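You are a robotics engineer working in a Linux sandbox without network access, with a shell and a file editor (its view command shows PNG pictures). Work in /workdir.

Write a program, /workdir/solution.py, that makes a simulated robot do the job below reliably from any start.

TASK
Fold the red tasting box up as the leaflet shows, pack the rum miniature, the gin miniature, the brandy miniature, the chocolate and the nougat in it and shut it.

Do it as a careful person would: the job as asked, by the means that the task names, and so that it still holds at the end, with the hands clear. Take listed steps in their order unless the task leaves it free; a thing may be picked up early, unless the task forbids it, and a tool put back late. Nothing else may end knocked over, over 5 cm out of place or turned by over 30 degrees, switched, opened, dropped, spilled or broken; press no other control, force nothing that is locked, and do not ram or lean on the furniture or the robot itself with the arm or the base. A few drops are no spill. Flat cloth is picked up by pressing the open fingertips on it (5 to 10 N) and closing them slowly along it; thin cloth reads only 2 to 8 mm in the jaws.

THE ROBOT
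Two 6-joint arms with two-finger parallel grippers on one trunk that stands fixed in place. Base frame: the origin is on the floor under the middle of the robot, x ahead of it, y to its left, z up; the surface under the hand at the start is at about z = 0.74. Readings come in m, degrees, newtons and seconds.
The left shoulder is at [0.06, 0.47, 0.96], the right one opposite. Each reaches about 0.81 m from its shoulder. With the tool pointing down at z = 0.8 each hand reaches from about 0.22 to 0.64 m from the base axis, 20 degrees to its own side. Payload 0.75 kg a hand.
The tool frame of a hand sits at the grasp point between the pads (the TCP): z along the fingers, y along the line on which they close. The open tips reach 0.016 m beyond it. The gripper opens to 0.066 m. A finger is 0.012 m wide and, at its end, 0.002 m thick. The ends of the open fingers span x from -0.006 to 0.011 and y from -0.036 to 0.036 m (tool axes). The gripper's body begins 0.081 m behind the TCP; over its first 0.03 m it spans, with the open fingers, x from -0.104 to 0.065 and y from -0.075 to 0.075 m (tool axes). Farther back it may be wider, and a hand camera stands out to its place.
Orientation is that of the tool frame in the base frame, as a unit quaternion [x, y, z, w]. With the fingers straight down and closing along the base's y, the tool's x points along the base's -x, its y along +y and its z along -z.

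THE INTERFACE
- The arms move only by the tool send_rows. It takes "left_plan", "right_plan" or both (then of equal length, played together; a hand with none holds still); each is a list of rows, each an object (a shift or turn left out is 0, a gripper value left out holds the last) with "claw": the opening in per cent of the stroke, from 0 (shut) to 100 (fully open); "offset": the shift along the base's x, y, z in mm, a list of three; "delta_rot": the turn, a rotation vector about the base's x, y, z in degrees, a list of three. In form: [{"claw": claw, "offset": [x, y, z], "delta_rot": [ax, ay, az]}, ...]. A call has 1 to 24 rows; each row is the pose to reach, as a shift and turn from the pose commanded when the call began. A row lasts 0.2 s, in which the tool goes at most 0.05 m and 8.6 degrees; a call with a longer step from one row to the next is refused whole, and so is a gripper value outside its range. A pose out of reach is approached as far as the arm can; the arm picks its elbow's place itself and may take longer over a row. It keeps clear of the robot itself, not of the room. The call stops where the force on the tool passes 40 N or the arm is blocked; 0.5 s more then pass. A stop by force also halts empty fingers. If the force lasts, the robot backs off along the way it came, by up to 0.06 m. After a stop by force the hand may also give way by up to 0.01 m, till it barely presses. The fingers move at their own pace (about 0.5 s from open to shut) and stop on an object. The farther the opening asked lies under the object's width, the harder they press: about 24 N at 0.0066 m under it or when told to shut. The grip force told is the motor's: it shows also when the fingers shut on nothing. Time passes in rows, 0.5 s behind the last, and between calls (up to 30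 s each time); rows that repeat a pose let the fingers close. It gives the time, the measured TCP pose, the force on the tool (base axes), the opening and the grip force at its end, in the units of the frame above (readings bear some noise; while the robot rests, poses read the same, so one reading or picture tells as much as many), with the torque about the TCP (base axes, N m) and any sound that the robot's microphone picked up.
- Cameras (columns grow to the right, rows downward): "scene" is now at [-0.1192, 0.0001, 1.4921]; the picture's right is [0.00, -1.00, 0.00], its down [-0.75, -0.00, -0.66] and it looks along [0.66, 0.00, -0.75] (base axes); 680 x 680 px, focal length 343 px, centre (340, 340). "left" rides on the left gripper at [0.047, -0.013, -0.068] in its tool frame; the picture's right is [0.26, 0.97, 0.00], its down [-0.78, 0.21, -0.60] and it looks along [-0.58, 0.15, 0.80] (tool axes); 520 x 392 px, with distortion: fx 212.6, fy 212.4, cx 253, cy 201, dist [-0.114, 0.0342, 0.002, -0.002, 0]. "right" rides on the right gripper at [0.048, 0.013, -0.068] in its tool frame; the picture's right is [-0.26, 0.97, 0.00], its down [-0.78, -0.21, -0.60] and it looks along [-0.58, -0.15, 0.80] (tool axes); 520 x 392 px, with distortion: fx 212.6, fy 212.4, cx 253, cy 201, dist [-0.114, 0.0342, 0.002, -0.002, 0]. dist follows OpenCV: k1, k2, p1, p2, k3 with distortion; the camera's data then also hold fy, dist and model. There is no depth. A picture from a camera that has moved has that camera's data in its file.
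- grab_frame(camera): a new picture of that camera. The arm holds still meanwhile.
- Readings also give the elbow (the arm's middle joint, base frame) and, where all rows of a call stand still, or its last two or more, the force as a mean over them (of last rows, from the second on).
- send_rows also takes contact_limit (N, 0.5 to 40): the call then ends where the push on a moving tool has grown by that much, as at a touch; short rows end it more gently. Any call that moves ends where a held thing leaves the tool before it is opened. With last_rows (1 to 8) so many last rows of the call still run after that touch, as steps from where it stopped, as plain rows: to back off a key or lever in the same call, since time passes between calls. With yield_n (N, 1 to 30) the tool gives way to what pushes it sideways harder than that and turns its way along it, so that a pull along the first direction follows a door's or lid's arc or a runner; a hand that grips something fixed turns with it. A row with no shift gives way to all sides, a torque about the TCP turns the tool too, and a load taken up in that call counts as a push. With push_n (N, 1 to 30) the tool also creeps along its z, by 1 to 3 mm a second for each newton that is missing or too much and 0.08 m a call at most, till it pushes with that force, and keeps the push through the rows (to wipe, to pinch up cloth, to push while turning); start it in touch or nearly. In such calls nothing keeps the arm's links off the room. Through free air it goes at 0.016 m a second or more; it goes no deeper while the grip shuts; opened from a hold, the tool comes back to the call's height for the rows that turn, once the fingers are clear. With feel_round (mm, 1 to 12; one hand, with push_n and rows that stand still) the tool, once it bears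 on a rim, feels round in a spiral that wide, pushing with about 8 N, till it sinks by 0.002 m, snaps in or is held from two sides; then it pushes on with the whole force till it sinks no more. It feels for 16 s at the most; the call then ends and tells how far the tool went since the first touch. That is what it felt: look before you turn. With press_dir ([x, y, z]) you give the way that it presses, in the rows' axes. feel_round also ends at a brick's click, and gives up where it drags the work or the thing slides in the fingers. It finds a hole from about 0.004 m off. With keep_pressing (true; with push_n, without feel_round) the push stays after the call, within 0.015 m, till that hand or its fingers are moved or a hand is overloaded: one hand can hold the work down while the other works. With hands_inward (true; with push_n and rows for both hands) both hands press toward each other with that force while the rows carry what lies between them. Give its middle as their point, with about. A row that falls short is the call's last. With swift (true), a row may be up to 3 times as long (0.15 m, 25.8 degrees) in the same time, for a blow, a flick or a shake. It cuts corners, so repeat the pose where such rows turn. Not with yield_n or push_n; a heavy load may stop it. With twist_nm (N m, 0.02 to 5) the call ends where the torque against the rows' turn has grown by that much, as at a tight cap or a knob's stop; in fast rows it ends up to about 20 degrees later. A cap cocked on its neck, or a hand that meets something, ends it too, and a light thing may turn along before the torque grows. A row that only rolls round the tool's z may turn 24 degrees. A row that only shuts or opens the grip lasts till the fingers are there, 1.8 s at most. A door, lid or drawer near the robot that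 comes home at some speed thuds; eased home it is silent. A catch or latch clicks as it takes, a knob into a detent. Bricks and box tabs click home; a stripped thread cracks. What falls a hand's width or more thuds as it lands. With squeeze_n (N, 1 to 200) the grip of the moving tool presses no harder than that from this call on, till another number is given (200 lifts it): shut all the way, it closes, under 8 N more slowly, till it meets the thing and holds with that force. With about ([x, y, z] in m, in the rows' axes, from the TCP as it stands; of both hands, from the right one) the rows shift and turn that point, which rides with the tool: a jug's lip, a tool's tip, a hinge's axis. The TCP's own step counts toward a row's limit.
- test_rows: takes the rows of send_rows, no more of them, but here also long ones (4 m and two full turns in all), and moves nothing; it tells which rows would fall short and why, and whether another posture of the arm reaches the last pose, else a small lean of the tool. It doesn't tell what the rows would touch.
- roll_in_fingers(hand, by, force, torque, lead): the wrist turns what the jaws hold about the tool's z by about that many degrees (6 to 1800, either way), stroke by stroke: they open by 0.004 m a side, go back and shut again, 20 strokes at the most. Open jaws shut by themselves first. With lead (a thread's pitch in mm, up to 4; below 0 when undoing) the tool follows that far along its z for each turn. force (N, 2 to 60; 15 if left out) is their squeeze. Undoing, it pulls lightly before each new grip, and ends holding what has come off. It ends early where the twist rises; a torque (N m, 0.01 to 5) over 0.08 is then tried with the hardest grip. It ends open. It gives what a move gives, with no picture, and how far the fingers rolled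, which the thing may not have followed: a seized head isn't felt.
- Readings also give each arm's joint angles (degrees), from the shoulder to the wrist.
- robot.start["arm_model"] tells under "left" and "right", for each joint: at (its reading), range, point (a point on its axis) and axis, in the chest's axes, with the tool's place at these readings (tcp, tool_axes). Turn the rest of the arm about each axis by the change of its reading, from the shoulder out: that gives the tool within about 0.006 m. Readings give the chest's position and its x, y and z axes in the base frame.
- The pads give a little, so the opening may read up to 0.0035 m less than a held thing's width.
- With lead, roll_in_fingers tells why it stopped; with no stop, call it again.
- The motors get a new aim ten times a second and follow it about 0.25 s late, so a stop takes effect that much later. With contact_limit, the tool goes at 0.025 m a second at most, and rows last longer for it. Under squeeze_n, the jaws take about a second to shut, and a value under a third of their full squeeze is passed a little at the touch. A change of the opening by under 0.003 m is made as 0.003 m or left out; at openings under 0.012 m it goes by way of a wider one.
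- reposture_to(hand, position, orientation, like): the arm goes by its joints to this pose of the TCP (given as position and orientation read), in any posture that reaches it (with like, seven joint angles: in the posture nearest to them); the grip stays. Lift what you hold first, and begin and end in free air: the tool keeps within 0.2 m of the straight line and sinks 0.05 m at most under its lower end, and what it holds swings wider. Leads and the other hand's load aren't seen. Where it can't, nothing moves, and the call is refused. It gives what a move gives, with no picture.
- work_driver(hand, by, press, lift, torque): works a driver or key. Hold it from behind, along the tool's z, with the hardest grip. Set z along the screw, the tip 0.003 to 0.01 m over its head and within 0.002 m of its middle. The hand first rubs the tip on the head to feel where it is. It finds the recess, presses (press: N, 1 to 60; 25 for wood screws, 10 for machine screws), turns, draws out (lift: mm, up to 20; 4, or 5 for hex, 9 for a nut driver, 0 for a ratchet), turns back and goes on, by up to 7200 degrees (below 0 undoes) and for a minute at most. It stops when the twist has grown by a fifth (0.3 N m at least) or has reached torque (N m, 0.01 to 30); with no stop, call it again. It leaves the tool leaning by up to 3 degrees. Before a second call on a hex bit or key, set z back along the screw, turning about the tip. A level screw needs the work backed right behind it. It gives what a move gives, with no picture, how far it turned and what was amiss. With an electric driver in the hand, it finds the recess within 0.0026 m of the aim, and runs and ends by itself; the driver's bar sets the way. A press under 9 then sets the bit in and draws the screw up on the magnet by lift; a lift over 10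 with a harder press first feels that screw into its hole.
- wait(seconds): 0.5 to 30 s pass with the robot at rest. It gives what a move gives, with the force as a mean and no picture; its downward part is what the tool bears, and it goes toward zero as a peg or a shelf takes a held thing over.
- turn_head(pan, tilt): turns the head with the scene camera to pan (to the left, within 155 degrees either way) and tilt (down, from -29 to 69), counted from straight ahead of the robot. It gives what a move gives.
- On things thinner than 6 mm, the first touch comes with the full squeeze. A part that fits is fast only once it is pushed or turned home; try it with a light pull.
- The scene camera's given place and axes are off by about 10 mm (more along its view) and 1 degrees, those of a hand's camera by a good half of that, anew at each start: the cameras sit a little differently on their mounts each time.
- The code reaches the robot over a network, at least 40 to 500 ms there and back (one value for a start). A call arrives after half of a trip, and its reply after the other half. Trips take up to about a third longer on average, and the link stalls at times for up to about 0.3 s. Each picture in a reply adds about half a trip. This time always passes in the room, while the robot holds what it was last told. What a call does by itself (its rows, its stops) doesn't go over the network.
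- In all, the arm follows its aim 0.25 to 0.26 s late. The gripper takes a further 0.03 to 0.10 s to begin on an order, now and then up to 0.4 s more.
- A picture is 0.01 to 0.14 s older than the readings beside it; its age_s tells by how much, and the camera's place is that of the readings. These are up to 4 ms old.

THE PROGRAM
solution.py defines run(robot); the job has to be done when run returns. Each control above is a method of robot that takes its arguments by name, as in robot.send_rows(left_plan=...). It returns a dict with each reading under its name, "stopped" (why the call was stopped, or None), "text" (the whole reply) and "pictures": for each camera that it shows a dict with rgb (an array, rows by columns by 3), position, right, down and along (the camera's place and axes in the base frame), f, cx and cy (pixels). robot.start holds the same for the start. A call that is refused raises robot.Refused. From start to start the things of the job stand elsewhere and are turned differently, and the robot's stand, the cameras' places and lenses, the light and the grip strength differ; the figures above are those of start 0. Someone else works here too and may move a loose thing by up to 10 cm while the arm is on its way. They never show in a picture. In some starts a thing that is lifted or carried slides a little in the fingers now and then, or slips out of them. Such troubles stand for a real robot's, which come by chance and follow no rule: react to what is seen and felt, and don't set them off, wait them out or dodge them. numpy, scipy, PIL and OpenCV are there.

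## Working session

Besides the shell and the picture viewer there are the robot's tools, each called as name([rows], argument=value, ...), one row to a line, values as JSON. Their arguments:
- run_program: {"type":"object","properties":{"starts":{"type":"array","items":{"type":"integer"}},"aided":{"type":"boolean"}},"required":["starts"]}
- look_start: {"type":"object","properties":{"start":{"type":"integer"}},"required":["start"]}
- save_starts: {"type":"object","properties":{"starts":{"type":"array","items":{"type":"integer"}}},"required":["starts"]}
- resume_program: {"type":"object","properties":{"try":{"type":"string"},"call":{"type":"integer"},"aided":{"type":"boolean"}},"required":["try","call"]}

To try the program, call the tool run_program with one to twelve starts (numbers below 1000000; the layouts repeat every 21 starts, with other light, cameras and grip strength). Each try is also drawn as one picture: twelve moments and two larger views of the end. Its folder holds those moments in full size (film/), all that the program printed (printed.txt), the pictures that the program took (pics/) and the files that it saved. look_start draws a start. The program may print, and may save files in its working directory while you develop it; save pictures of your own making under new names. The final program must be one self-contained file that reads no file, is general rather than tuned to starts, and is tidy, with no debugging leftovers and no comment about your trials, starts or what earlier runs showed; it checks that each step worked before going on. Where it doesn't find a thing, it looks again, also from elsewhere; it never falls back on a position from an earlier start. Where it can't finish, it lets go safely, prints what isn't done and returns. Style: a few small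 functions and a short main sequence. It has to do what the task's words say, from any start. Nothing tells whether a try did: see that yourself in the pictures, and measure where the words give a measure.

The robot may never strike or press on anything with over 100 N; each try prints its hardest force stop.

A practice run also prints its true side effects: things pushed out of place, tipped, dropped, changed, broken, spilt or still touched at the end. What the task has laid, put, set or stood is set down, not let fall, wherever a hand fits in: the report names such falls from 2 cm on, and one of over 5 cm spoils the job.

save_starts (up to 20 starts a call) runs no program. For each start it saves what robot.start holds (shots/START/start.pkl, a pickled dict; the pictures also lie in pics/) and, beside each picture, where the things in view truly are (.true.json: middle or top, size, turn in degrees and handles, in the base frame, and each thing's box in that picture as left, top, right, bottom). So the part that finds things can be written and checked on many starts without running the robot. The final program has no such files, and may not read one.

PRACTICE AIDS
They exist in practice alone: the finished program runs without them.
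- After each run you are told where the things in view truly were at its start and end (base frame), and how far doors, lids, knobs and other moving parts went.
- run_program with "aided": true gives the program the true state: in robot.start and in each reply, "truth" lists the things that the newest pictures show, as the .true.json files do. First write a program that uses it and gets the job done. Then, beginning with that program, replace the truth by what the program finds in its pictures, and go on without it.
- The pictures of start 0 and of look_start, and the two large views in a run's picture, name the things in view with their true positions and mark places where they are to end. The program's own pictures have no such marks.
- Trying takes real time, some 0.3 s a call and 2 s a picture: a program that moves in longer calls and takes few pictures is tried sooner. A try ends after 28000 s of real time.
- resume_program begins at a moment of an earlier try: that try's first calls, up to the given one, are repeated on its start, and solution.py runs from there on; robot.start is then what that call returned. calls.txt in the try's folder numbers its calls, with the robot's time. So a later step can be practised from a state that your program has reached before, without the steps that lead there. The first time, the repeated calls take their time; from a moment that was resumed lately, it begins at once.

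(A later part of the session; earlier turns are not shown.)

```bash
cd /workdir && cat src/c_rig.py
```

```text
# ------------------------------------------------------------------------------------------------ moving
# An aim: a true tool pose (in the box's frame unless on_box is false), an opening, and the load the tool is to exert.
Aim = namedtuple("Aim", "place axes opening load on_box", defaults=(None, np.zeros(6), True))
JOINT_FRICTION = np.array([0.22, 0.87, 0.55, 0.25, 0.15, 0.38])
GRIPPER_BODY = np.array([(x, y, -81) for x in (-104, -20, 65) for y in (-75, 0, 75)] + [(65, -30, -55), (65, 30, -55)])
BASE_PLATE_EDGE, BASE_PLATE_TOP = 190, 93


def tip_aim(point, axes, opening=0.0, finger=0, force=(0, 0, 0), twist=(0, 0, 0)):
    """The aim that puts a fingertip (finger 1 or -1; 0 is midway between them) at a point, pushing with a force."""
    lever = axes @ (TIP + Y * finger * opening / 2)
    return Aim(point - lever, axes, opening, np.r_[force, np.cross(lever, force) + twist])


def placed(aim, pose):
    """An aim given in a thing's frame, in the room."""
    origin, axes = pose
    return Aim(origin + axes @ aim.place, axes @ aim.axes, aim.opening, (aim.load.reshape(2, 3) @ axes.T).ravel(), False)


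def shifted(aim, by):
    return aim._replace(place=aim.place + by, load=np.zeros(6))


def opened(aim, opening, rows=3):
    """Rows that stay at an aim while the fingers move."""
    return [aim._replace(opening=opening)] * rows


def in_short_steps(start, rows):
    steps, (place, axes) = [], start
    for to, to_axes, opening in rows:
        spin = rotvec(to_axes @ axes.T)
        n = int(max(np.linalg.norm(to - place) / 47, np.linalg.norm(spin) / 8.2)) + 1
        steps += [(place + t * (to - place), turn(t * spin) @ axes, opening) for t in np.arange(1, n + 1) / n]
        place, axes = to, to_axes
    return steps


class Arm:
    """One arm: its readings, and moves of its true tool pose that allow for its errors, droop and friction."""

    def __init__(self, rig, name, part):
        self.rig, self.name, self.part = rig, name, part
        self.side = rig.flip * (1 if name == "left" else -1)
        self.read(rig.robot.start)
        self.sent, self.aim = self.told, Aim(*self.told, self.width, on_box=False)
        self.lead, self.bias, self.seen_at = np.zeros(6), droop(self.side, self.q), self.q
        pic = picture(rig.robot.start["pictures"][name], rig.flip)
        self.nominal = (pic.pose[0] - self.told[0]) @ self.told[1], self.told[1].T @ pic.pose[1]
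        self.mount, self.table = find_mount(pic, self.nominal, self.width), table_colour(pic)

    def read(self, reply):
        mirror = np.array([1, self.rig.flip, 1])
        self.told = (1000 * mirror * reply[self.name + "_position"] - TABLE_HEIGHT * UP,
                     Rotation.from_quat(reply[self.name + "_orientation"]).as_matrix() * np.outer(mirror, mirror))
        self.q = self.exact_angles(self.told, np.delete(reply[self.name + "_joint angles"], 2), 0.3)
        self.width, self.grip = 1000 * reply[self.name + "_grip_width"], reply[self.name + "_grasp_force"]

    def exact_angles(self, pose, rough, within_degrees):
        q = joints(self.side, *pose, rough)
        return rough if q is None or np.abs(q - rough).max() > within_degrees else q

    def true_pose(self, q, x):
        place, axes = chain(self.side, q + x[self.part][:6])[2]
        return place + x[self.part][6:], axes

    def here(self):
        return Aim(*self.true_pose(self.q, self.rig.x), self.aim.opening, on_box=False)

    def motor_angles(self, aim, near):
        error = self.rig.x[self.part]
        q = joints(self.side, aim.place - error[6:], aim.axes, near + error[:6])
        if q is None:
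            raise Failed(f"the {self.name} arm is too short")
        return q - error[:6]

    def room(self, *aims):
        """Roughly how many mm the worst of some aims keeps from the joints' ends and the robot's base plate."""
        margins = []
        for aim in map(self.rig.in_room, aims):
            try:
                q = self.motor_angles(aim, WRIST_UP)
            except Failed:
                return -200
            q = q + wind_up(self.side, q, aim.load) - droop(self.side, q) + self.bias
            body = aim.place + GRIPPER_BODY @ aim.axes.T
            plate = np.maximum(body[:, 0] - BASE_PLATE_EDGE, body[:, 2] - BASE_PLATE_TOP).min() - 12
            margins.append(min(plate, 3 * np.minimum(q - LIMITS[:, 0], LIMITS[:, 1] - q).min()) - 0.02 * abs(q[5]))
        return min(margins)

    def rows(self, path, step, swing):
        """Poses to command so that the true tool follows a path."""
        rows, q = [], self.motor_angles(self.aim, self.q)
        for aim in map(self.rig.in_room, path):
            last, aim = self.aim, aim._replace(opening=self.aim.opening) if aim.opening is None else aim
            spin = rotvec(aim.axes @ last.axes.T)
            n = int(max(np.linalg.norm(aim.place - last.place) / step, np.linalg.norm(spin) / swing,
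                        np.linalg.norm((aim.load - last.load)[:3]) / 5)) + 1
            for t in np.arange(1, n + 1) / n:
                place, opening, load = ((1 - t) * last[k] + t * aim[k] for k in (0, 2, 3))
                before, q = q, self.motor_angles(Aim(place, turn(t * spin) @ last.axes), q)
                self.lead = np.clip(self.lead + 10 * (q - before), -JOINT_FRICTION, JOINT_FRICTION)
                give = wind_up(self.side, q, load) - droop(self.side, q) + self.bias + self.lead
                rows.append((*chain(self.side, q + give)[2], opening))
            self.aim = aim
        return rows

    def message(self, rows):
        flip = self.rig.flip
        return [{"offset": ((place - self.sent[0]) * [1, flip, 1]).tolist(),
                 "delta_rot": (rotvec(axes @ self.sent[1].T) * [flip, 1, flip]).tolist(),
                 "claw": float(np.clip(100 * opening / OPEN, 0, 100))} for place, axes, opening in rows]

    def work(self, *path, **options):
        """Follows a path on which the hand may touch something."""
        self.rig.move({self: path}, **options)

    def go(self, *path, **options):
        """Follows a path through free air, and learns from where the arm comes to rest."""
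        before = self.q
        if self.rig.move({self: path}, **options):
            miss = self.motor_angles(self.aim, self.q) - self.q
            self.bias = self.bias + miss * np.where(np.abs(self.q - before) > 0.15, [0.5, 0.7, 0.5, 0.4, 0.4, 0.4], 0.2)

    def settle(self, aim, within_mm=1.5):
        for _ in range(5):
            self.go(aim, step=6, swing=2)
            if np.linalg.norm(self.here().place - self.aim.place) < within_mm:
                break

    def reachable(self, aim):
        """An aim drawn toward the shoulder as far as the arm needs."""
        inward = 5 * unit((shoulder(self.side) - aim.place) * (X + Y))
        while np.linalg.norm(aim.place - 200 * aim.axes[:, 2] - shoulder(self.side)) > 585:
            aim = shifted(aim, inward)
        return aim

    def travel(self, aim, height=110, **options):
        """Goes to an aim, crossing with the TCP at a height or over it and the wrist turning within its range."""
        aim = self.rig.in_room(aim)
        if np.linalg.norm((aim.place - self.aim.place)[:2]) < 30 and np.linalg.norm(rotvec(aim.axes @ self.aim.axes.T)) < 50:
            return self.go(aim, **options)
        start, end = (self.reachable(shifted(a, UP * max(0, height - a.place[2]))) for a in (self.aim, aim))
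        first, last = self.motor_angles(start, self.q), self.motor_angles(end, WRIST_UP)
        way = [self.reachable(end._replace(place=(1 - t) * start.place + t * end.place,
                                           axes=self.true_pose((1 - t) * first + t * last, self.rig.x)[1]))
               for t in (0.25, 0.5, 0.75, 1)]
        self.go(start, *way, aim, **options)

    def let_go(self, opening=OPEN, rise=60):
        """Eases off, opens the fingers and rises."""
        here = shifted(self.here(), 2 * UP)
        self.work(here, *opened(here, opening))
        self.work(self.reachable(shifted(self.aim, rise * UP)), step=15, squeeze_n=200)

    def step_aside(self, height=110):
        home = np.array([330, 420 * self.side, 260])
        if np.linalg.norm(self.aim.place - home) > 1:
            self.travel(Aim(home, frame(-UP, x=-X), OPEN, on_box=False), height)

    def eye(self, pic):
        """The true pose of this hand's camera for a picture, as a function of the estimate."""
        axes = pic.pose[1] @ self.nominal[1].T
        q = self.exact_angles((pic.pose[0] - axes @ self.nominal[0], axes), self.q, 2)

        def pose(x):
            place, axes = self.true_pose(q, x)
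            return place + axes @ self.mount[0], axes @ self.mount[1]
        return pose


class Rig:
    """The robot, with a running estimate x of the box's state and of the arms' and the scene camera's errors."""

    def __init__(self, robot):
        n = len(BOX_STATE)
        self.robot, self.clicks, self.spots, self.unsure = robot, 0, {}, {}
        self.flip, box, self.table = find_blank(robot)
        self.x = np.r_[box, np.zeros(24)]
        arm_doubt = [1, 1, 1.5, 2.5, 2.5, 3, 4, 4, 3]
        self.cov = np.diag(np.square(np.r_[30, 30, 4, [0.1] * (n - 3), arm_doubt, arm_doubt, [10] * 3, [0.8] * 3]))
        self.arms = Arm(self, "left", slice(n, n + 9)), Arm(self, "right", slice(n + 9, n + 18))
        self.left, self.right = self.arms[::self.flip]

    @property
    def box(self):
        return self.x[:len(BOX_STATE)]

    def angle(self, hinge):
        return self.x[BOX_STATE.index(hinge)]

    def in_room(self, aim):
        return placed(aim, lying(*self.box[:3])) if aim.on_box else aim

    def call(self, control, **arguments):
        reply = getattr(self.robot, control)(**arguments)
        self.clicks += "".join(re.findall("heard:.*", reply["text"])).count("click")
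        for arm in self.arms if "left_position" in reply else ():
            arm.read(reply)
        return reply

    def wait(self, seconds):
        self.call("wait", seconds=seconds)

    def move(self, paths, step=30, swing=6, **options):
        """Plays each arm's path; false if a pose was out of reach. Goes on where card only slid through the fingers."""
        plans, reached, slips = {arm: arm.rows(path, step, swing) for arm, path in paths.items()}, True, 0
        while any(plans.values()):
            plans = {arm: in_short_steps(arm.sent, rows) for arm, rows in plans.items()}
            n = max(map(len, plans.values()))
            plans = {arm: rows + rows[-1:] * (n - len(rows)) for arm, rows in plans.items()}
            reply = self.call("send_rows", **{arm.name + "_plan": arm.message(rows[:24]) for arm, rows in plans.items()}, **options)
            if reply["stopped"]:
                done, slips = int(re.search(r"\d+|$", reply["stopped"])[0] or 1) - 1, slips + 1
                plans = {arm: plans[arm][done:] if arm in plans else [(*arm.sent, arm.aim.opening)] for arm in self.arms}
                for arm in self.arms:
                    arm.sent = arm.told
                if "held thing" not in reply["stopped"] or slips > 6:
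                    for arm in self.arms:
                        arm.aim = arm.here()._replace(opening=plans[arm][0][2])
                    raise Halted(reply["stopped"])
                continue
            for arm, rows in plans.items():
                short = f"{arm.name} hand out of reach" in reply["text"]
                arm.sent, reached = arm.told if short else rows[:24][-1][:2], reached and not short
            plans = {arm: rows[24:] for arm, rows in plans.items()}
        return reached

    def look(self, arm=None):
        """A picture from a hand's camera or the scene camera, and that camera's pose as a function of the estimate."""
        camera = arm.name if arm else "scene"
        pic = picture(self.call("grab_frame", camera=camera)["pictures"][camera], self.flip)
        eye = arm.eye(pic) if arm else lambda x: nudged(pic.pose, x[-6:])
        return pic._replace(pose=eye(self.x)), eye

    def forget(self, name, value, doubt):
        i = BOX_STATE.index(name)
        self.cov[i], self.cov[:, i] = 0, 0
        self.x[i], self.cov[i, i] = value, doubt ** 2

    def expect(self, angles, doubt):
        """Notes the angles that some hinges should now have; a large doubt has the next look search for them."""
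        for name, angle in angles.items():
            self.forget(name, angle, min(doubt, 6))
            if doubt > 6:
                self.unsure[name] = doubt

    def fit(self, pic, eye, reaches, arm=None):
        """Updates the estimate from the box's edges in a picture."""
        if arm:
            moved, arm.seen_at = min(1, np.abs(arm.q - arm.seen_at).max() / 15 + 0.1), arm.q
            self.cov[arm.part, arm.part] += moved * np.diag(np.square([0.03] * 3 + [0.12] * 3 + [0.5] * 3))
        field, n = redness(pic.rgb, 7 if arm else 3), len(BOX_STATE)

        def measure(x, at, normal, reach):
            return np.where(visible_edges(pic, x[:n], eye(x), at, normal), find_edges(field, at, normal, reach, 18), np.nan)

        self.x, self.cov = fit_edges(pic, lambda x: box_edges(x[:n], eye(x)), measure, self.x, self.cov, reaches)

    def follow(self, arm=None, slack=120):
        """Finds the box anew with the scene camera and, if an arm is given, with its camera too."""
        views = [self.look(), *([self.look(arm)] if arm else [])]
        box, share = match_box(views[0][0], self.box, slack, np.arange(-slack // 4, slack // 4 + 1, 1.5))
        if share < 0.15:
            raise Failed("the box is out of sight")
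        for name, value, doubt in zip(BOX_STATE, box, (8, 8, 3)):
            self.forget(name, value, doubt)
        self.fit(*views[0], (5, 3, 2))
        while self.unsure:
            name, doubt = self.unsure.popitem()
            self.forget(name, match_hinge([pic for pic, _ in views], self.box, name, doubt), 6)
        if arm:
            self.fit(*views[1], (12, 7, 4, 2.5, 2), arm)


def find_blank(robot):
    """Whether to mirror (-1) or not (1), the flat blank's state, and the table's colour in the scene camera."""
    data, middle = robot.start["pictures"]["scene"], np.r_[400, np.zeros(len(BOX_STATE) - 1)]
    for pan in (0, 25, -25, 0):
        box, share = match_box(picture(data, 1), middle, 300, range(0, 360, 4))
        if share > 0.5:
            flip = 1 if cosd(box[2]) > 0 else -1
            box[1:3] = flip * box[1], wrapped(box[2] if flip > 0 else 180 - box[2])
            return flip, box, table_colour(picture(data, flip))
        robot.turn_head(pan=pan, tilt=55)
        data = robot.grab_frame(camera="scene")["pictures"]["scene"]
    raise Failed("the flat box isn't to be seen")


def calibrate(rig):
    """Learns the arms' and cameras' errors by looking at the flat blank from several sides."""
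    for arm in rig.arms:
        arm.step_aside()
    rig.follow()
    for arm in rig.arms:
        out = arm.side * Y
        views = ((400, 200, 220, frame(-UP, x=out)), (330, 110, 150, frame(-UP, x=-X)),
                 (380, 120, 120, frame(leaning(-out, 35), x=-X)), (450, 140, 120, frame(-UP, x=X + out)),
                 (370, 80, 130, frame(leaning(-X, 25), x=out)), (370, 60, 110, frame(-UP, x=-out - X / 2)))
        for k, (x, y, z, axes) in enumerate(views):
            arm.travel(Aim(x * X + y * out + z * UP, axes, OPEN, on_box=False))
            if k == 0:
                rig.follow()
            rig.fit(*rig.look(arm), (30, 22, 14, 8, 4, 2.5, 2)[min(k, 2):], arm)
        arm.step_aside()
```

```bash
cd /workdir && cat src/d_fold.py
```

```text
# ------------------------------------------------------------------------------------------------ folding
Crease = namedtuple("Crease", "at out facing width")
GRIP_REACH = 20


def near(a, b, mm, degrees):
    """Whether two places (x, y, yaw, ...) are about the same."""
    return np.hypot(a[0] - b[0], a[1] - b[1]) < mm and abs(wrapped(a[2] - b[2])) < degrees


def clear_view(rig, but=None, height=110):
    for arm in rig.arms:
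        if arm is not but:
            arm.step_aside(height)


def bring(rig, x, y, mm=10):
    """Slides the box under two fingertips to a place, square to the robot."""
    goal, spots = (x, y, 0), [(rig.right, -35), (rig.left, 35)] + [(rig.left, 130)] * int(rig.angle("back") < 5)
    for _ in range(7):
        if near(rig.box, goal, mm, 3.5):
            return
        options = [(arm, tip_aim(np.array([across, along, BOARD]), frame(-UP, x=arm.side * Y), OPEN, force=-15 * UP))
                   for arm, along in spots for across in (-30, 0, 30)]
        arm, press = max(options, key=lambda o: min(o[0].room(o[1], placed(o[1], lying(*goal))), 15) + 2 * (o[0] is rig.right))
        clear_view(rig, arm)
        arm.travel(shifted(press, 65 * UP))
        before = rig.box[:3].copy()
        rig.follow(arm)
        if near(rig.box, before, 15, 10):
            arm.go(shifted(press, 4 * UP))
            arm.work(press)
            end = placed(press, lying(*goal))
            drag = 5 * (end.place - arm.aim.place) / (np.linalg.norm(end.place - arm.aim.place) + 10)
            arm.work(end._replace(load=end.load + np.r_[drag, 0, 0, 0]), step=10, swing=2)
            arm.let_go()
            rig.follow()
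    raise Failed("the box won't slide to its place")


def straddle(crease, inset, tilt, opening, rise=0.0, press=0.0, shove=0.0, twist=0.0):
    """The hand across a crease: one fingertip on the board inset from it, the hand's body tilted inward."""
    axes = frame(leaning(crease.out, tilt), x=crease.facing)
    return tip_aim(crease.at - inset * crease.out + UP * (BOARD / 2 + rise + 2.4 * sind(tilt)), axes, opening,
                   -np.sign(axes[:, 1] @ crease.out), -press * UP - shove * crease.out, twist * np.cross(crease.out, UP))


def pinch(crease, angle, press, twist=0.0):
    """The shut hand over the edge of a panel that stands at angle, pressing its crease down."""
    along = crease.out * cosd(angle) + UP * sind(angle)
    return tip_aim(crease.at + GRIP_REACH * along, frame(-along, x=crease.facing), force=-press * UP,
                   twist=np.cross(twist * crease.out + GRIP_REACH * press * along, UP))


def crease_of(arm, name, along):
    """The crease of a panel that lies flat, at a point along it, with the hand turned the easier way round."""
    _, at, out, outline = PANELS["rim" if name == "inner" else name]
    run, width = np.abs(np.cross(out, UP)), 53 if name == "inner" else ((outline - at) @ out).max()
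    return max((Crease(at + along * run + BOARD / 2 * UP, out, s * run, width) for s in (1, -1)),
               key=lambda crease: arm.room(straddle(crease, 0, 0, OPEN), straddle(crease, 0, 45, OPEN)))


def prise(rig, arm, crease, angle):
    """Pins the board beside a crease with one fingertip and levers the panel's edge up with the other."""
    opening, tilt = 9 + crease.width * cosd(angle), -3 if angle < 6 else 0
    arm.go(straddle(crease, 5, 0, opening, 25))
    arm.settle(straddle(crease, 5, tilt / 2, opening, 4), 1.2)
    down = straddle(crease, 5, tilt, opening, press=20, shove=2)
    down = down._replace(load=down.load * [1, 1, 1, 0.6, 0.6, 0.6])
    arm.work(down, down, *opened(down, 0), squeeze_n=13)
    for tilt in (14, 28, 42):
        arm.work(*opened(straddle(crease, 0, tilt, arm.width, press=21, shove=5, twist=250), 0, 1), swing=2.5)
        if arm.grip < 4 or arm.width < 8:
            return
    rig.wait(3)


def overbend(rig, arm, crease, angle, seconds):
    """Takes a raised panel by its faces and holds it bent far over, so that it springs back to nearly upright."""
    reach = crease.width * cosd(angle)
    opening, inset = min(OPEN, 16 + abs(reach)), 6 + max(0, -reach) - 12 * max(0, cosd(angle))
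    arm.go(straddle(crease, inset, 0, opening, 55))
    arm.settle(straddle(crease, inset, 0, opening, GRIP_REACH * sind(angle) - 1.5), 1.2)
    arm.work(*opened(arm.aim, 0), squeeze_n=200)
    arm.work(pinch(crease, 90, 4, 100), *[pinch(crease, a, 7, 200) for a in (105, 120, 137)], swing=4)
    rig.wait(seconds)
    arm.work(pinch(crease, 115, 4), pinch(crease, 92, 2))


def fold_up(rig, arm, name, along, station, enough, seconds=0):
    """Raises a flat panel, with the box at a station, till it stays at least at the angle enough."""
    for _ in range(10):
        bring(rig, *station)
        clear_view(rig, arm)
        crease = crease_of(arm, name, along)
        hover = straddle(crease, 5, 0, 50, 58)
        if np.linalg.norm(rig.in_room(hover).place - arm.aim.place) > 30:
            arm.travel(hover)
            rig.follow(arm)
        if not near(rig.box, (*station[:2], 0), 30, 8):
            continue
        bending = rig.angle(name) > 20
        try:
            overbend(rig, arm, crease, rig.angle(name), seconds) if bending else prise(rig, arm, crease, rig.angle(name))
        except Halted:
            pass
        arm.let_go(40 if bending else OPEN, 45)
        arm.travel(hover)
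        rig.expect({name: 80 if bending else 22}, 25)
        rig.follow(arm)
        if rig.angle(name) > enough:
            return
    raise Failed(f"the {name} won't stay up")


def hold_down(arm, point, axes, opening, newtons):
    press = tip_aim(np.array(point, float), axes, opening, force=-newtons * UP)
    arm.travel(shifted(press, 80 * UP))
    arm.go(shifted(press, 4 * UP))
    arm.work(press)


def fold_sides(rig):
    fold_up(rig, rig.right, "near side", -20, (412, -70, 14), 72, 15)
    fold_up(rig, rig.right, "far side", -30, (335, -100, 16), 72, 15)


def on_ear(side, end, flip, angle, opening, rise=0.0, off=0.0):
    """The hand over the top edge of an ear that has swung in by angle."""
    along = np.array([-side * sind(angle), end * cosd(angle), 0])
    return tip_aim([side * (101.5 + off), end * 73.5, 32 + rise] + 35 * along, frame(-UP, x=flip * along), opening)


def fold_ear(rig, arm, side, end):
    """Takes an ear by its faces and swings it in, well past square; false if it wasn't in the fingers throughout."""
    flip = max((1, -1), key=lambda f: arm.room(*[on_ear(side, end, f, a, 0) for a in range(0, 151, 15)]))
    arm.travel(on_ear(side, end, flip, 0, 34, 45, 5))
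    rig.follow(arm)
    arm.settle(on_ear(side, end, flip, 0, 34, 24, 5), 2)
    arm.work(on_ear(side, end, flip, 0, 34, 0, 5), *opened(on_ear(side, end, flip, 0, 0, 0, 4), 0), squeeze_n=20)
    held = arm.width > 1
    if held:
        arm.work(*[on_ear(side, end, flip, a, 0) for a in range(10, 151, 20)], swing=7)
        rig.wait(5)
        held = arm.width > 1
        arm.work(*[on_ear(side, end, flip, a, 0) for a in (130, 110, 90)], swing=7)
    arm.let_go(30, 55)
    return held


def fold_ears(rig):
    bring(rig, 348, -8)
    for arm, holder, end, word, along in ((rig.right, rig.left, -1, "front", 200), (rig.left, rig.right, 1, "back", -150)):
        arm.step_aside()
        hold_down(holder, (10, along, BOARD), frame(-UP, x=holder.side * Y), OPEN, 12)
        for side, tag in ((1, "far"), (-1, "near")):
            if not any(fold_ear(rig, arm, side, end) for _ in range(3)):
                raise Failed(f"the {tag} {word} ear won't fold")
            rig.expect({f"{tag} {word} ear": 86}, 5)
        holder.let_go()
    clear_view(rig)
    rig.follow()


def at_front(x, u, z, lean, opening, finger, force=(0, 0)):
    """A fingertip u inside the front crease and z over it; finger 1 is the one toward the lid."""
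    return tip_aim(np.array([x, u - 76.5, z + BOARD / 2]), frame(leaning(Y, lean), x=-X), opening, finger, (0, *force))


def fork(upper, lower, force):
    """The two fingertips at two points (u, z) about the front wall."""
    gap = np.subtract(upper, lower)
    return at_front(60, *upper, np.degrees(np.arctan2(gap[1], gap[0])), np.hypot(*gap), 1, force)


def raise_front(rig, arm):
    """Hooks a finger under the inner wall's raised edge and sweeps the front wall upright."""
    arm.travel(at_front(0, -125, 60, 48, 60, -1))
    arm.go(at_front(0, -120, 9, 48, 60, -1))
    arm.settle(at_front(0, -112, 3, 48, 60, -1), 1.2)
    arm.work(*[at_front(0, u, z, lean, 60, -1, force) for u, z, lean, force in (
        (-70, 4, 48, (2, 0)), (-58, 22, 52, (3, 4)), (-40, 40, 55, (5, 4)), (-18, 48, 55, (5, 1)), (-5, 50, 55, (5, 0)))], step=10)
    rig.wait(3)
    arm.work(at_front(0, -50, 62, 55, 60, -1), at_front(0, -105, 80, 55, 60, -1), at_front(30, -115, 60, 55, 0, -1), step=20)


def roll_over(rig, arm, holder):
    """Holds the front wall upright with one finger and rolls the inner wall over it with the other."""
    arm.go(at_front(60, -100, 24, 55, 0, -1), at_front(60, -60, 22, 55, 0, -1), step=20)
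    arm.work(at_front(60, -28, 28, 60, 0, -1, (3, 2)), at_front(60, -12, 36, 65, 0, -1, (6, 0)),
             at_front(60, -12, 36, 65, 42, -1, (6, 0)), fork((20, 72), (-6, 36), (5, -3)), step=6)
    for upper, lower, force in (((33, 58), (-7, 34), (3, -9)), ((24, 52), (-11, 32), (-5, -10)), ((22, 38), (-9, 28), (-3, -10))):
        arm.work(fork(upper, lower, force), step=6)
    holder.let_go(0, 100)
    holder.go(shifted(holder.aim, 100 * Y))
    arm.work(fork((20, 23), (-5, 20), (0, -10)), step=4)
    arm.work(fork((13, 13), (-4, 13), (0, -6)), step=4)


def on_ridge(x, u, newtons):
    return tip_aim(np.array([x, u - 76.5, 54]), frame(leaning(X - 0.2 * Y, 11), x=Y), force=newtons * (0.06 * Y - UP))


def latch(rig, arm, presser):
    """Presses on the rolled wall's ridge while the fingers stroke the inner wall down, till its tabs click."""
    clicks, pinching = rig.clicks, arm.aim._replace(opening=0)
    presser.travel(shifted(on_ridge(-72, 4, 0), [-20, 50, 35]))
    presser.settle(shifted(on_ridge(-72, 4, 0), 20 * UP), 2)
    arm.work(*[pinching] * 8, squeeze_n=9)
    presser.settle(shifted(on_ridge(-72, 4, 0), 7 * UP))
    for newtons in (26, 30, 33):
        arm.work(*[pinching] * 6, squeeze_n=3)
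        presser.work(*[on_ridge(-72, 4, f) for f in (5, 10, 14, 18, 21, 24, newtons - 1, newtons, newtons, newtons)])
        rig.wait(4)
        arm.work(shifted(pinching, -6 * UP)._replace(load=np.r_[-12 * UP, 0, 0, 0]), step=2, squeeze_n=7)
        if rig.clicks > clicks:
            break
        arm.work(pinching._replace(opening=14), pinching._replace(opening=14))
    arm.work(*opened(pinching, 30), squeeze_n=200)
    presser.work(shifted(on_ridge(-72, 4, 0), 10 * UP), shifted(on_ridge(-72, 4, 0), [-20, 50, 35]))
    return rig.clicks > clicks


def fold_front(rig):
    arm, holder, station = rig.right, rig.left, (360, 22)
    fold_up(rig, arm, "inner", 0, (*station, 20), 12)
    bring(rig, *station)
    for _ in range(3):
        try:
            arm.travel(at_front(0, -135, 70, 48, 60, -1))
            hold_down(holder, (0, 15, BOARD), frame(leaning(-Y, 30), x=-Y), 40, 14)
            rig.follow(slack=40)
            if rig.angle("front") < 20:
                raise_front(rig, arm)
            roll_over(rig, arm, holder)
            latched = latch(rig, arm, holder)
        except Halted:
            latched = False
            holder.let_go()
        arm.let_go()
        clear_view(rig, height=150)
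        rig.expect({name: 88 for name in BOX_STATE if name.endswith(("side", "ear"))}, 3)
        rig.expect({"front": 90, "rim": 82, "inner": 98} if latched else {"front": 60, "rim": 35, "inner": 65}, 2 if latched else 6)
        rig.follow()
        if latched:
            hold_down(arm, (0, -68, 51), frame(-UP, x=-Y), 0, 18)
            arm.let_go(0)
            return rig.expect({"rim": 89, "inner": 90}, 1)
    raise Failed("the inner wall's tabs won't click into their slots")


def crease_wings_and_flap(rig):
    for name, along, station in (("far wing", 10, (360, 15, 30)), ("flap", 0, (365, 10, 35)), ("near wing", 10, (412, 5, 14))):
        fold_up(rig, rig.left, name, along, station, 70, 8)


def lid_point(back, lid, r, off=0.0, x=0.0):
    """A point r from the lid's crease and off outside its middle plane, the lid's direction and its outward normal."""
    wall, along, outward = (Y * cosd(a) + UP * sind(a) for a in (back, back + lid, back + lid - 90))
    return [x, 76.5, BOARD / 2] + 47.5 * wall + r * along + off * outward, along, outward


def on_wing(flip, back, opening, rise=0.0, pull=0.0, lid=0.0):
    """The fingers on the near wing's faces, which pivots in them as the back wall rises."""
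    point, along, outward = lid_point(back, lid, 105, 0, -97.3)
    up, slant = -outward * sind(81) - X * cosd(81), 90 - 0.67 * back - lid
    behind = cosd(slant) * along + sind(slant) * up
    return tip_aim(point + 25 * up + rise * behind, frame(-behind, y=flip * np.cross(along, up)), opening, force=pull * along)


def raise_back(rig):
    """Lifts the lid by its near wing, keeping it taut so that the back wall's crease takes the whole bend."""
    arm, holder = rig.left, rig.right
    for _ in range(3):
        bring(rig, 362, 24)
        start = rig.angle("back")
        flip = max((1, -1), key=lambda f: arm.room(*[on_wing(f, a, 0) for a in (0, 45, 90)]))
        arm.travel(on_wing(flip, start, 30, 50), 110 + 2 * start)
        hold_down(holder, (20, 10, BOARD), frame(leaning(Y, 20), x=Y), 40, 12)
        rig.follow(arm, 40)
        try:
            arm.settle(on_wing(flip, start, 30), 2)
            arm.work(*opened(arm.aim, 0, 5), squeeze_n=16)
            arm.work(*[on_wing(flip, a, 0, pull=3) for a in np.linspace(start, 90, 10)], on_wing(flip, 90, 0, pull=3, lid=3), step=15)
            rig.wait(5)
            arm.work(*[on_wing(flip, a, 0) for a in (80, 70, 60, 50)], step=15)
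        except Halted:
            pass
        arm.work(*opened(arm.aim, 25), arm.reachable(shifted(arm.aim._replace(opening=25), -50 * arm.aim.axes[:, 2])), step=15, squeeze_n=200)
        arm.step_aside(230)
        holder.let_go(40)
        holder.step_aside()
        rig.expect({"back": 42}, 25)
        rig.expect({"lid": 1}, 2)
        rig.follow()
        if rig.angle("back") > 30:
            return
    raise Failed("the back wall won't stay up")
```

```bash
cd /workdir && cat src/e_pack.py src/dev.py
```

```text
# ------------------------------------------------------------------------------------------------ packing
# A spot is (x, y, yaw, z) of an item's underside. The bottles lie side by side and the sweets on the outer two.
IN_BOX = {"rum miniature": (54, 0, 90, BOARD), "gin miniature": (-54, 0, 90, BOARD), "brandy miniature": (0, 0, 90, BOARD),
          "chocolate": (50, -4, 90, BOARD + 20), "nougat": (-50, -4, 90, BOARD + 20)}


def spot_in_box(rig, name):
    origin, axes = lying(*rig.box[:3])
    x, y, yaw, z = IN_BOX[name]
    return np.r_[(origin + axes @ [x, y, 0])[:2], rig.box[2] + yaw, z]


def axis_points(spot):
    return spot[:2] + np.outer([-30, 0, 30], [cosd(spot[2]), sind(spot[2])])


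def survey(rig, names):
    """Looks for items with the scene camera, and for those it doesn't show with the hands' cameras."""
    clear_view(rig, height=230)
    missing = list(names)
    for arm, x in ((None, 0), (None, 0), (rig.left, 330), (rig.right, 330), (rig.left, 450), (rig.right, 450)):
        if arm:
            arm.travel(Aim(np.array([x, 280 * arm.side, 280]), frame(leaning(-X, 30), x=-X), OPEN, on_box=False), 230)
        pic, _ = rig.look(arm)
        for name in missing[:]:
            spot, score = search_item(pic, arm.table if arm else rig.table, ITEMS[name])
            if score > 0.33:
                rig.spots[name] = spot
                missing.remove(name)
        clear_view(rig, height=230)
        if not missing:
            return
    raise Failed(f"the {missing[0]} isn't to be seen")


def sight(rig, arm, name, spot, slack):
    """Where a hand's camera shows an item that should be near a spot under its fingers."""
    pic, _ = rig.look(arm)
    jaws = arm.here()[:2], arm.width
    for slack, yaws, cell in ((slack, np.arange(-slack, slack + 1, 4), 2), (5, np.arange(-4, 5), 1)):
        spot, score = match_item(pic, arm.table, ITEMS[name], spot, slack, yaws, cell, jaws)
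    if score < 0.35:
        raise Failed(f"the {name} isn't where it was")
    return spot


def plan_carry(arm, item, spot, goals, rolls):
    """The grasp (in the item's frame) and the goal that leave the arm room enough with the least lean."""
    def option(goal, flip, pitch, roll):
        grasp = tip_aim(np.array([-10 * (item.solids is BOTTLE), 0, 6 + 22 * abs(sind(roll))]),
                        turn(roll * X) @ frame(leaning(X, pitch), x=flip * X), item.width + 22)
        room = arm.room(*[placed(shifted(grasp, rise * UP), lying(*s)) for s in (spot, goal) for rise in (0, 55)])
        return min(room, 15) + 0.01 * room - 0.3 * abs(pitch) - 0.5 * abs(roll), grasp, goal

    return max((option(goal, flip, pitch, roll) for goal in goals for flip in (1, -1) for pitch in (0, -12, 12, -24, 24)
                for roll in rolls), key=lambda o: o[0])[1:]


def take(rig, arm, name, goals, rolls):
    """Grips an item after a look from just above it; gives the grasp and the goal that go together."""
    item = ITEMS[name]
    for _ in range(3):
        planned = rig.spots[name]
        grasp, goal = plan_carry(arm, item, planned, goals, rolls)
        arm.travel(placed(shifted(grasp, 55 * UP), lying(*planned)), 110 + 3 * rig.angle("back") * (arm is rig.left))
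        rig.spots[name] = sight(rig, arm, name, planned, 32)
        if near(rig.spots[name], planned, 12, 12):
            break
    down = placed(grasp, lying(*rig.spots[name]))
    arm.settle(shifted(down, 24 * UP), 2)
    arm.settle(down)
    arm.work(*opened(down, 0, 6), squeeze_n=200 if item.solids is BOTTLE else 6)
    check_held(arm, name)
    return grasp._replace(opening=0), goal


def check_held(arm, name):
    if abs(arm.width - ITEMS[name].width + 1) > 6:
        raise Failed(f"the {name} isn't in the fingers")


def carry(rig, name, goals, rolls, clearance, hover):
    """Carries an item to one of some spots, its underside at clearance on the way, and sets it down there."""
    arm = rig.left if rig.spots[name][1] > 0 else rig.right
    clear_view(rig, arm, 230)
    try:
        grasp, goal = take(rig, arm, name, goals, rolls)
        arm.go(shifted(arm.aim, 25 * UP), step=12)
        check_held(arm, name)
        over = goal + [0, 0, 0, hover - goal[3]]
        height = grasp.place[2] + (clearance[arm is rig.left])
        arm.travel(placed(grasp, lying(*over)), height, step=20)
        check_held(arm, name)
        slid = (sight(rig, arm, name, over, 20)[:2] - over[:2]) + (arm.aim.place - arm.here().place)[:2]
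        down = shifted(placed(grasp, lying(*goal)), [*-slid, 0])
        arm.settle(shifted(down, (hover - goal[3]) * UP))
        arm.work(down, shifted(down, -1.5 * UP), step=8)
        arm.work(*opened(arm.aim, ITEMS[name].width + 7))
        arm.work(shifted(arm.aim, 55 * UP), step=10, squeeze_n=200)
        arm.work(*opened(arm.aim, 60, 2))
        rig.spots[name] = sight(rig, arm, name, goal, 24)
    except Failed:
        set_down(arm)
        survey(rig, [name])


def set_down(arm):
    """Lowers what a hand still holds till it bears on something, and lets go."""
    if arm.grip > 3 and arm.width > 20 and arm.aim.opening < 10:
        try:
            arm.work(shifted(arm.here(), (18 - arm.here().place[2]) * UP), step=5, contact_limit=5)
        except Halted:
            pass
    arm.let_go()


def out_of_the_way(spot):
    return abs(spot[1]) > 412 and 305 < spot[0] < 585


def parking_spots(rig, name):
    """A free place beside the work, on the item's side, either way round."""
    spot = rig.spots[name]
    others = np.vstack([axis_points(s) for other, s in rig.spots.items() if other != name])
    board = np.vstack([RIMS[k][0] @ axes.T + origin for k, (origin, axes) in panel_poses(rig.box).items()])[:, :2]

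    def merit(place):
        gaps = [np.linalg.norm(axis_points(place)[:, None] - points, axis=2).min() for points in (others, board)]
        return min(gaps[0] - 72, gaps[1] - 45, 0) - 0.02 * place[0] - 0.1 * abs(place[1])

    place = max((np.array([x, y * np.sign(spot[1]), 90, 0]) for x in range(325, 576, 10) for y in (425, 445)), key=merit)
    return [place, place + [0, 0, 180, 0]]


def clear_table(rig):
    """Puts the items that lie where the box is to be folded to the sides of the table."""
    survey(rig, ITEMS)
    for _ in range(12):
        loose = [name for name, spot in rig.spots.items() if not out_of_the_way(spot)]
        if not loose:
            clear_view(rig)
            return rig.follow()
        name = max(loose, key=lambda name: abs(rig.spots[name][1]))
        carry(rig, name, parking_spots(rig, name), (0, -14, 14), (28, 28), 20)
    raise Failed("the items can't be moved out of the way")


def pack(rig):
    survey(rig, ITEMS)
    for name in IN_BOX:
        turns = (0,) if ITEMS[name].solids is BOTTLE else (0, 180)
        for tries in range(5):
            goals = [spot_in_box(rig, name) + [0, 0, angle, 0] for angle in turns]
            if any(near(rig.spots[name], goal, 14, 15) for goal in goals):
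                break
            if tries == 4:
                raise Failed(f"the {name} won't go into the box")
            carry(rig, name, goals, (0,), (64, 192 * sind(rig.angle("back")) + 48), 60)
    clear_view(rig, height=230)
    rig.follow()


# ------------------------------------------------------------------------------------------------ shutting
def on_lid(back, lid, lean, r, opening=OPEN, roll=30, off=1.5, push=3, inward=0):
    """One fingertip on the lid's outside; the other hangs beside the lid's near edge, over the wing there."""
    point, _, outward = lid_point(back, lid, r, off, -52)
    across, ahead = X * cosd(roll) + outward * sind(roll), leaning(-Y, lean)
    return tip_aim(point, frame(ahead - X * (ahead @ across) / across[0], y=across), opening, 1, inward * X - push * outward)


def on_far_wing(lid, x, push=0.0):
    return tip_aim(lid_point(90, lid, 105, -27, x)[0], frame(leaning(Y, 50), x=Y), force=-push * X)


def on_corner(lid, flap, r=20, gap=0.0, down=0.0, inward=0.0, tilt=None, opening=None):
    """One fingertip on the lid and the other on the flap, r from the crease between them."""
    edge, along, outward = lid_point(90, lid, 144.3, 0, 30)
    hang, ahead = along * cosd(flap) - outward * sind(flap), outward * cosd(flap) + along * sind(flap)
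    top, low = edge - 22 * along + (1.5 + gap) * outward, edge + r * hang + (1.5 + gap) * ahead
    across = unit(top - low) if tilt is None else Y * cosd(tilt) + UP * sind(tilt)
    return tip_aim(top, frame(np.cross(across, X), x=-X), opening or np.linalg.norm(top - low), 1, inward * Y - down * outward)


def behind_back(gap=0.0, push=0.0):
    return tip_aim(np.array([30, 83 + gap, 36]), frame(leaning(-Y, 25), x=-Y), 50, force=-push * Y)


def swing_lid_over(rig):
    """The right hand holds the box by the middle bottle while the left pushes the lid up and over."""
    back = rig.angle("back")
    hold_down(rig.right, (0, -25, BOARD + 20), frame(leaning(Y, 40), x=Y), 0, 10)
    lean = min(72, 110 - back)
    behind = on_lid(back, 0, lean, 150, roll=0, off=45, push=0)
    rig.left.travel(shifted(behind, [0, 30, 70]), 230)
    rig.left.go(behind)
    rig.left.settle(on_lid(back, 0, lean, 92, roll=0, off=12, push=0), 2)
    rig.left.work(*[on_lid(*pose, roll=0) for pose in ((back + 6, 0, lean, 94), (max(60, back + 9), 3, 64, 100), (75, 6, 52, 107),
                                                       (88, 10, 38, 113), (90, 22, 22, 116))], on_lid(90, 24, 10, 115), step=12)
    here = rig.right.here()
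    rig.right.work(shifted(here, 4 * UP), shifted(here, [0, -40, 50]), shifted(here, [0, -120, 60]))
    rig.left.work(on_lid(90, 32, 10, 112), step=12)
    rig.expect({"back": 90, "lid": 33, "near wing": 88}, 3)
    rig.follow(slack=40)


def tuck_wings(rig):
    """Both wings are pressed inward together while the lid sinks till they are between the walls."""
    left, right = rig.left, rig.right
    beside = on_far_wing(32, 122)
    right.travel(shifted(beside, -80 * beside.axes[:, 2]))
    right.settle(beside, 2)
    for lid in (32, 40, 48, 56):
        rig.move({left: [on_lid(90, lid, 10, 112, 48, inward=2)] * (4 if lid == 32 else 1), right: [on_far_wing(lid, 99, 2.5)]}, step=6)
    beside = on_far_wing(56, 122)
    rig.move({left: [on_lid(90, 56, 10, 112)] * 3, right: [beside, shifted(beside, -80 * beside.axes[:, 2])]})
    rig.expect({"back": 90, "lid": 56, "near wing": 90, "far wing": 87}, 3)
    rig.follow(slack=40)


def tuck_flap(rig):
    """The right hand takes the lid over, bends the flap in behind the front wall and presses the lid home."""
    left, right = rig.left, rig.right
    ready = on_corner(56, 81, gap=6)
    right.travel(shifted(ready, -60 * ready.axes[:, 2]))
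    right.settle(ready, 2)
    right.work(on_corner(58, 78, down=2), step=4)
    left.work(shifted(left.here(), [0, 30, 40]))
    left.travel(shifted(behind_back(30), 80 * UP))
    left.go(behind_back(20))
    rig.follow(slack=40)
    left.settle(behind_back(4), 2)
    left.work(behind_back())
    right.work(on_corner(64, 81, down=2), step=6)
    rig.move({right: [on_corner(66, 112, down=2, inward=4)] * 4, left: [behind_back(push=4)]}, step=4)
    right.work(*[on_corner(lid, flap, 18, down=3, inward=4) for lid, flap in ((71, 110), (76, 106), (79, 102))], step=4)
    rig.move({right: [on_corner(80, 95, down=4, tilt=15, opening=35), on_corner(80, 95, down=4, tilt=0, opening=45)],
              left: [behind_back()]}, step=4)
    right.work(*[on_corner(lid, 90, down=f, tilt=0, opening=45) for lid, f in ((85, 5), (90, 6), (90, 11))], step=4)
    rig.wait(3)
    left.work(behind_back(30), shifted(behind_back(120), 100 * UP))
    right.let_go(45)


def shut(rig):
    swing_lid_over(rig)
    tuck_wings(rig)
    tuck_flap(rig)
    clear_view(rig, height=150)
    rig.expect({"lid": 90}, 25)
    rig.expect({"flap": 88}, 3)
    rig.follow()
    if rig.angle("lid") < 84:
        raise Failed("the lid won't stay shut")


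# ------------------------------------------------------------------------------------------------ the job
STEPS = (("look the blank over", calibrate), ("make room", clear_table), ("fold the sides up", fold_sides),
         ("fold the ears in", fold_ears), ("roll the front wall over", fold_front),
         ("crease the wings and the flap", crease_wings_and_flap), ("raise the back wall", raise_back),
         ("pack the box", pack), ("shut the box", shut))


def run(robot):
    rig, todo = None, list(STEPS)
    try:
        rig = Rig(robot)
        while todo:
            todo[0][1](rig)
            todo.pop(0)
        print("The box is folded, packed and shut.")
    except (Failed, robot.Refused) as trouble:
        print(f"Stopped: {trouble}. Not done: {', '.join(job for job, _ in todo)}.")
        for arm in rig.arms if rig else ():
            try:
                set_down(arm)
                arm.step_aside(230)
            except (Failed, robot.Refused):
                pass


# ================= DEV ONLY
import pickle, sys, glob, os, time, traceback
np.set_printoptions(precision=1, suppress=True, linewidth=220)
TN = {"left side":"near side","right side":"far side","left front ear":"near front ear","right front ear":"far front ear","left back ear":"near back ear","right back ear":"far back ear","front wall":"front","wall top":"rim","inner wall":"inner","back wall":"back","lid":"lid","lid flap":"flap","left lid wing":"near wing","right lid wing":"far wing"}
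SHORT = {n: "".join(w[0] for w in n.split()) if " " in n else n[:2] for n in BOX_STATE[3:]}
class D: n = 0; truth = {}; fresh = set(); log = []; shots = 0; f = None; resume = None; stop_after = None; rig = None; t0 = time.time()
def note(*a):
    if D.f is None: D.f = open("trace.txt", "w")
    print(*a, file=D.f, flush=True)
def absorb(rig, reply):
    if "truth" not in reply: return
    D.fresh = set()
    for t in reply["truth"]:
        n = t["name"].replace("red tasting ", "").replace("box ", ""); n = TN.get(n, n)
        if rig.flip < 0 and n in SHORT: n = n.replace("near", "N").replace("far", "near").replace("N", "far")
        D.truth[n] = t; D.fresh.add(n)
def true_spot(rig, n):
    t = D.truth.get(n)
    if not t: return np.full(4, np.nan)
    yaw = t["yaw"] + (90 if "mini" in n else 0)
    if rig.flip < 0: yaw = 180 - yaw if n == "box" else -yaw
    return np.array([t["centre"][0]*1000, t["centre"][1]*1000*rig.flip, wrapped(yaw), t["centre"][2]*1000 - 740])
def true_angles():
    return " ".join(f"{SHORT[n]}{t['now']:.0f}" for n in SHORT if n in D.fresh for t in [D.truth[n]] if abs(t["now"]) > 0.5)
def callers():
    f, out = sys._getframe(2), []
    while f:
        n = f.f_code.co_name
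        if n not in ("move", "_call", "<genexpr>", "<listcomp>", "run", "_run", "look", "_look", "_follow", "<module>", "<lambda>", "_sight", "go_on") and f.f_globals is globals(): out.append(n)
        f = f.f_back
    return "<".join(out[:3])
_call0 = Rig.call
def _call(self, control, **k):
    reply = _call0(self, control, **k); D.n += 1; absorb(self, reply)
    if control == "grab_frame": return reply
    o, R = lying(*self.box[:3]); s = ""
    for arm in self.arms:
        if arm.name + "_plan" in k or (control == "wait" and np.any(arm.aim.load)):
            h = arm.here(); F = np.array(reply[arm.name + "_wrist_force"]) * [1, self.flip, 1]
            s += f" {'LR'[arm is self.right]}{np.round((h.place + h.axes @ TIP - o) @ R).astype(int)} e{np.round((h.place - arm.aim.place) @ R).astype(int)} F{np.round(F @ R).astype(int)} w{arm.width:.1f} g{arm.grip:.0f}"
    odd = [l[:130] for l in reply["text"].split("\n") if "out of reach" in l or "heard" in l or "stopped in" in l]
    b = true_spot(self, "box")
    note(D.n, callers(), re.sub(r"\[ +", "[", re.sub(" +", " ", s)), "|", true_angles(), f"| {b[0]:.0f} {b[1]:.0f} {b[2]:.0f}", D.truth.get("box", {}).get("tilt") or "", *(["!!"] + odd if odd else []))
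    D.log.append((D.n, callers(), {k_: v for k_, v in reply.items() if k_ != "pictures"}, self.x.copy(), {a.name: (tuple(a.aim), a.sent) for a in self.arms}))
    return reply
Rig.call = _call
_fit0 = Rig.fit
def _fit(self, pic, eye, reaches, arm=None):
    _fit0(self, pic, eye, reaches, arm)
    e = eye(self.x); pts, tan = box_edges(self.box, e); u = project(pic, pts); al = project(pic, pts + 0.1*tan) - u
    nrm = al[:, ::-1] * [-1, 1] / np.linalg.norm(al, axis=1)[:, None]; vis = visible_edges(pic, self.box, e, u, nrm)
    off = np.where(vis, find_edges(redness(pic.rgb, 7 if arm else 3), u, nrm, 4, 18), np.nan); ok = np.abs(off) < 1
    im = np.ascontiguousarray(np.uint8(pic.rgb[:, :, ::-1]))
    if not arm:
        c = np.clip(np.nanmean(u, 0).astype(int), 135, 540); im = cv2.resize(im[c[1]-98:c[1]+98, c[0]-130:c[0]+130], None, fx=2, fy=2, interpolation=cv2.INTER_CUBIC); u = (u - c + [130.5, 98.5])*2 - 0.5
    for a, o, v in zip(u, ok, vis):
        if v and np.isfinite(a[0]) and abs(a).max() < 2000: cv2.circle(im, tuple((a*16).astype(int).tolist()), 10, (0,255,0) if o else (255,128,0), -1, cv2.LINE_AA, 4)
    cv2.imwrite(f"{D.n:04d}_{'LR'[arm is self.right] if arm else 's'}.jpg", im if not arm else im[::-1, ::-1])
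    b = true_spot(self, "box")
    errs = " ".join(f"{SHORT[n]}{self.angle(n):.0f}" + (f"/{D.truth[n]['now']:.0f}" if n in D.fresh else "") for n in SHORT if abs(self.angle(n)) > 1 or n in D.fresh and abs(D.truth[n]["now"]) > 1)
    note(D.n, "FIT", "LR"[arm is self.right] if arm else "s", f"{ok.sum()}/{np.isfinite(off).sum()}", "box", self.box[:3], "err", self.box[:3] - b[:3], errs, self.x[arm.part] if arm else self.x[-6:])
Rig.fit = _fit
_sight0 = sight
def sight(rig, arm, name, spot, slack):
    try: s = _sight0(rig, arm, name, spot, slack)
    except Failed: note(D.n, "SIGHT none", name, spot, "true", true_spot(rig, name)); raise
    note(D.n, "SIGHT", name, s, "moved", s[:3] - spot[:3], "err", (s - true_spot(rig, name))[:3], f"score {D.score:.2f} tilt", D.truth.get(name, {}).get("tilt"))
    return s
_mi = match_item
def match_item(*a):
    r = _mi(*a); D.score = r[1]; return r
_survey0 = survey
def survey(rig, names):
    _survey0(rig, names)
    note(D.n, "SURVEY", *[f"{n[:4]} {rig.spots[n][:3]} err {(rig.spots[n] - true_spot(rig, n))[:2]}" for n in names])
_Fi = Failed.__init__
def _fi(self, *a):
    _Fi(self, *a)
    if "too short" not in str(a) or "room" not in callers(): note(D.n, "FAILED", callers(), *a)
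Failed.__init__ = _fi
def checkpoint(rig, k):
    arms = [{n: tuple(v) if n == "aim" else v for n, v in a.__dict__.items() if n != "rig"} for a in rig.arms]
    pickle.dump(({n: v for n, v in rig.__dict__.items() if n not in ("robot", "arms", "left", "right")}, arms, D.n, D.truth), open(f"ck{k}.pkl", "wb"))
def restore(robot, path):
    d, arms, D.n, D.truth = pickle.load(open(path, "rb")); rig = Rig.__new__(Rig); rig.__dict__.update(d); rig.robot = robot; rig.arms = []
    for a in arms:
        arm = Arm.__new__(Arm); arm.__dict__.update(a); arm.rig = rig; arm.aim = Aim(*arm.aim); rig.arms.append(arm)
    rig.left, rig.right = rig.arms[::rig.flip]
    return rig
def _run(robot):
    k0, marks = 0, []
    if D.resume:
        here = np.array(robot.start["left_position"] + robot.start["right_position"]); k0 = D.resume[1]
        def gap(p):
            d, arms = pickle.load(open(p, "rb"))[:2]
            return np.abs(np.concatenate([(a["told"][0]*[1, d["flip"], 1] + [0, 0, 740])/1000 for a in arms]) - here).sum()
        rig = restore(robot, min([p for r in D.resume[0] for p in glob.glob(f"/workdir/runs/{r:03d}_*/ck{k0}.pkl")], key=gap))
    else: rig = Rig(robot)
    absorb(rig, robot.start)
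    try:
        for k, (job, step) in list(enumerate(STEPS))[k0:]:
            checkpoint(rig, k); note("=====", k, job, "call", D.n, "flip", rig.flip); marks.append(f"{k}@{D.n}")
            if D.stop_after is not None and k > D.stop_after: break
            step(rig)
        else: print("DONE")
    except (Failed, robot.Refused) as e: print("FAILED", job, D.n, str(e)[:110]); note("ENDED", e)
    except Exception: print(traceback.format_exc()[-600:])
    print(*marks, true_angles(), f"real {time.time() - D.t0:.0f}s")
    pickle.dump(D.log, open("log.pkl", "wb"))
run = _run
```

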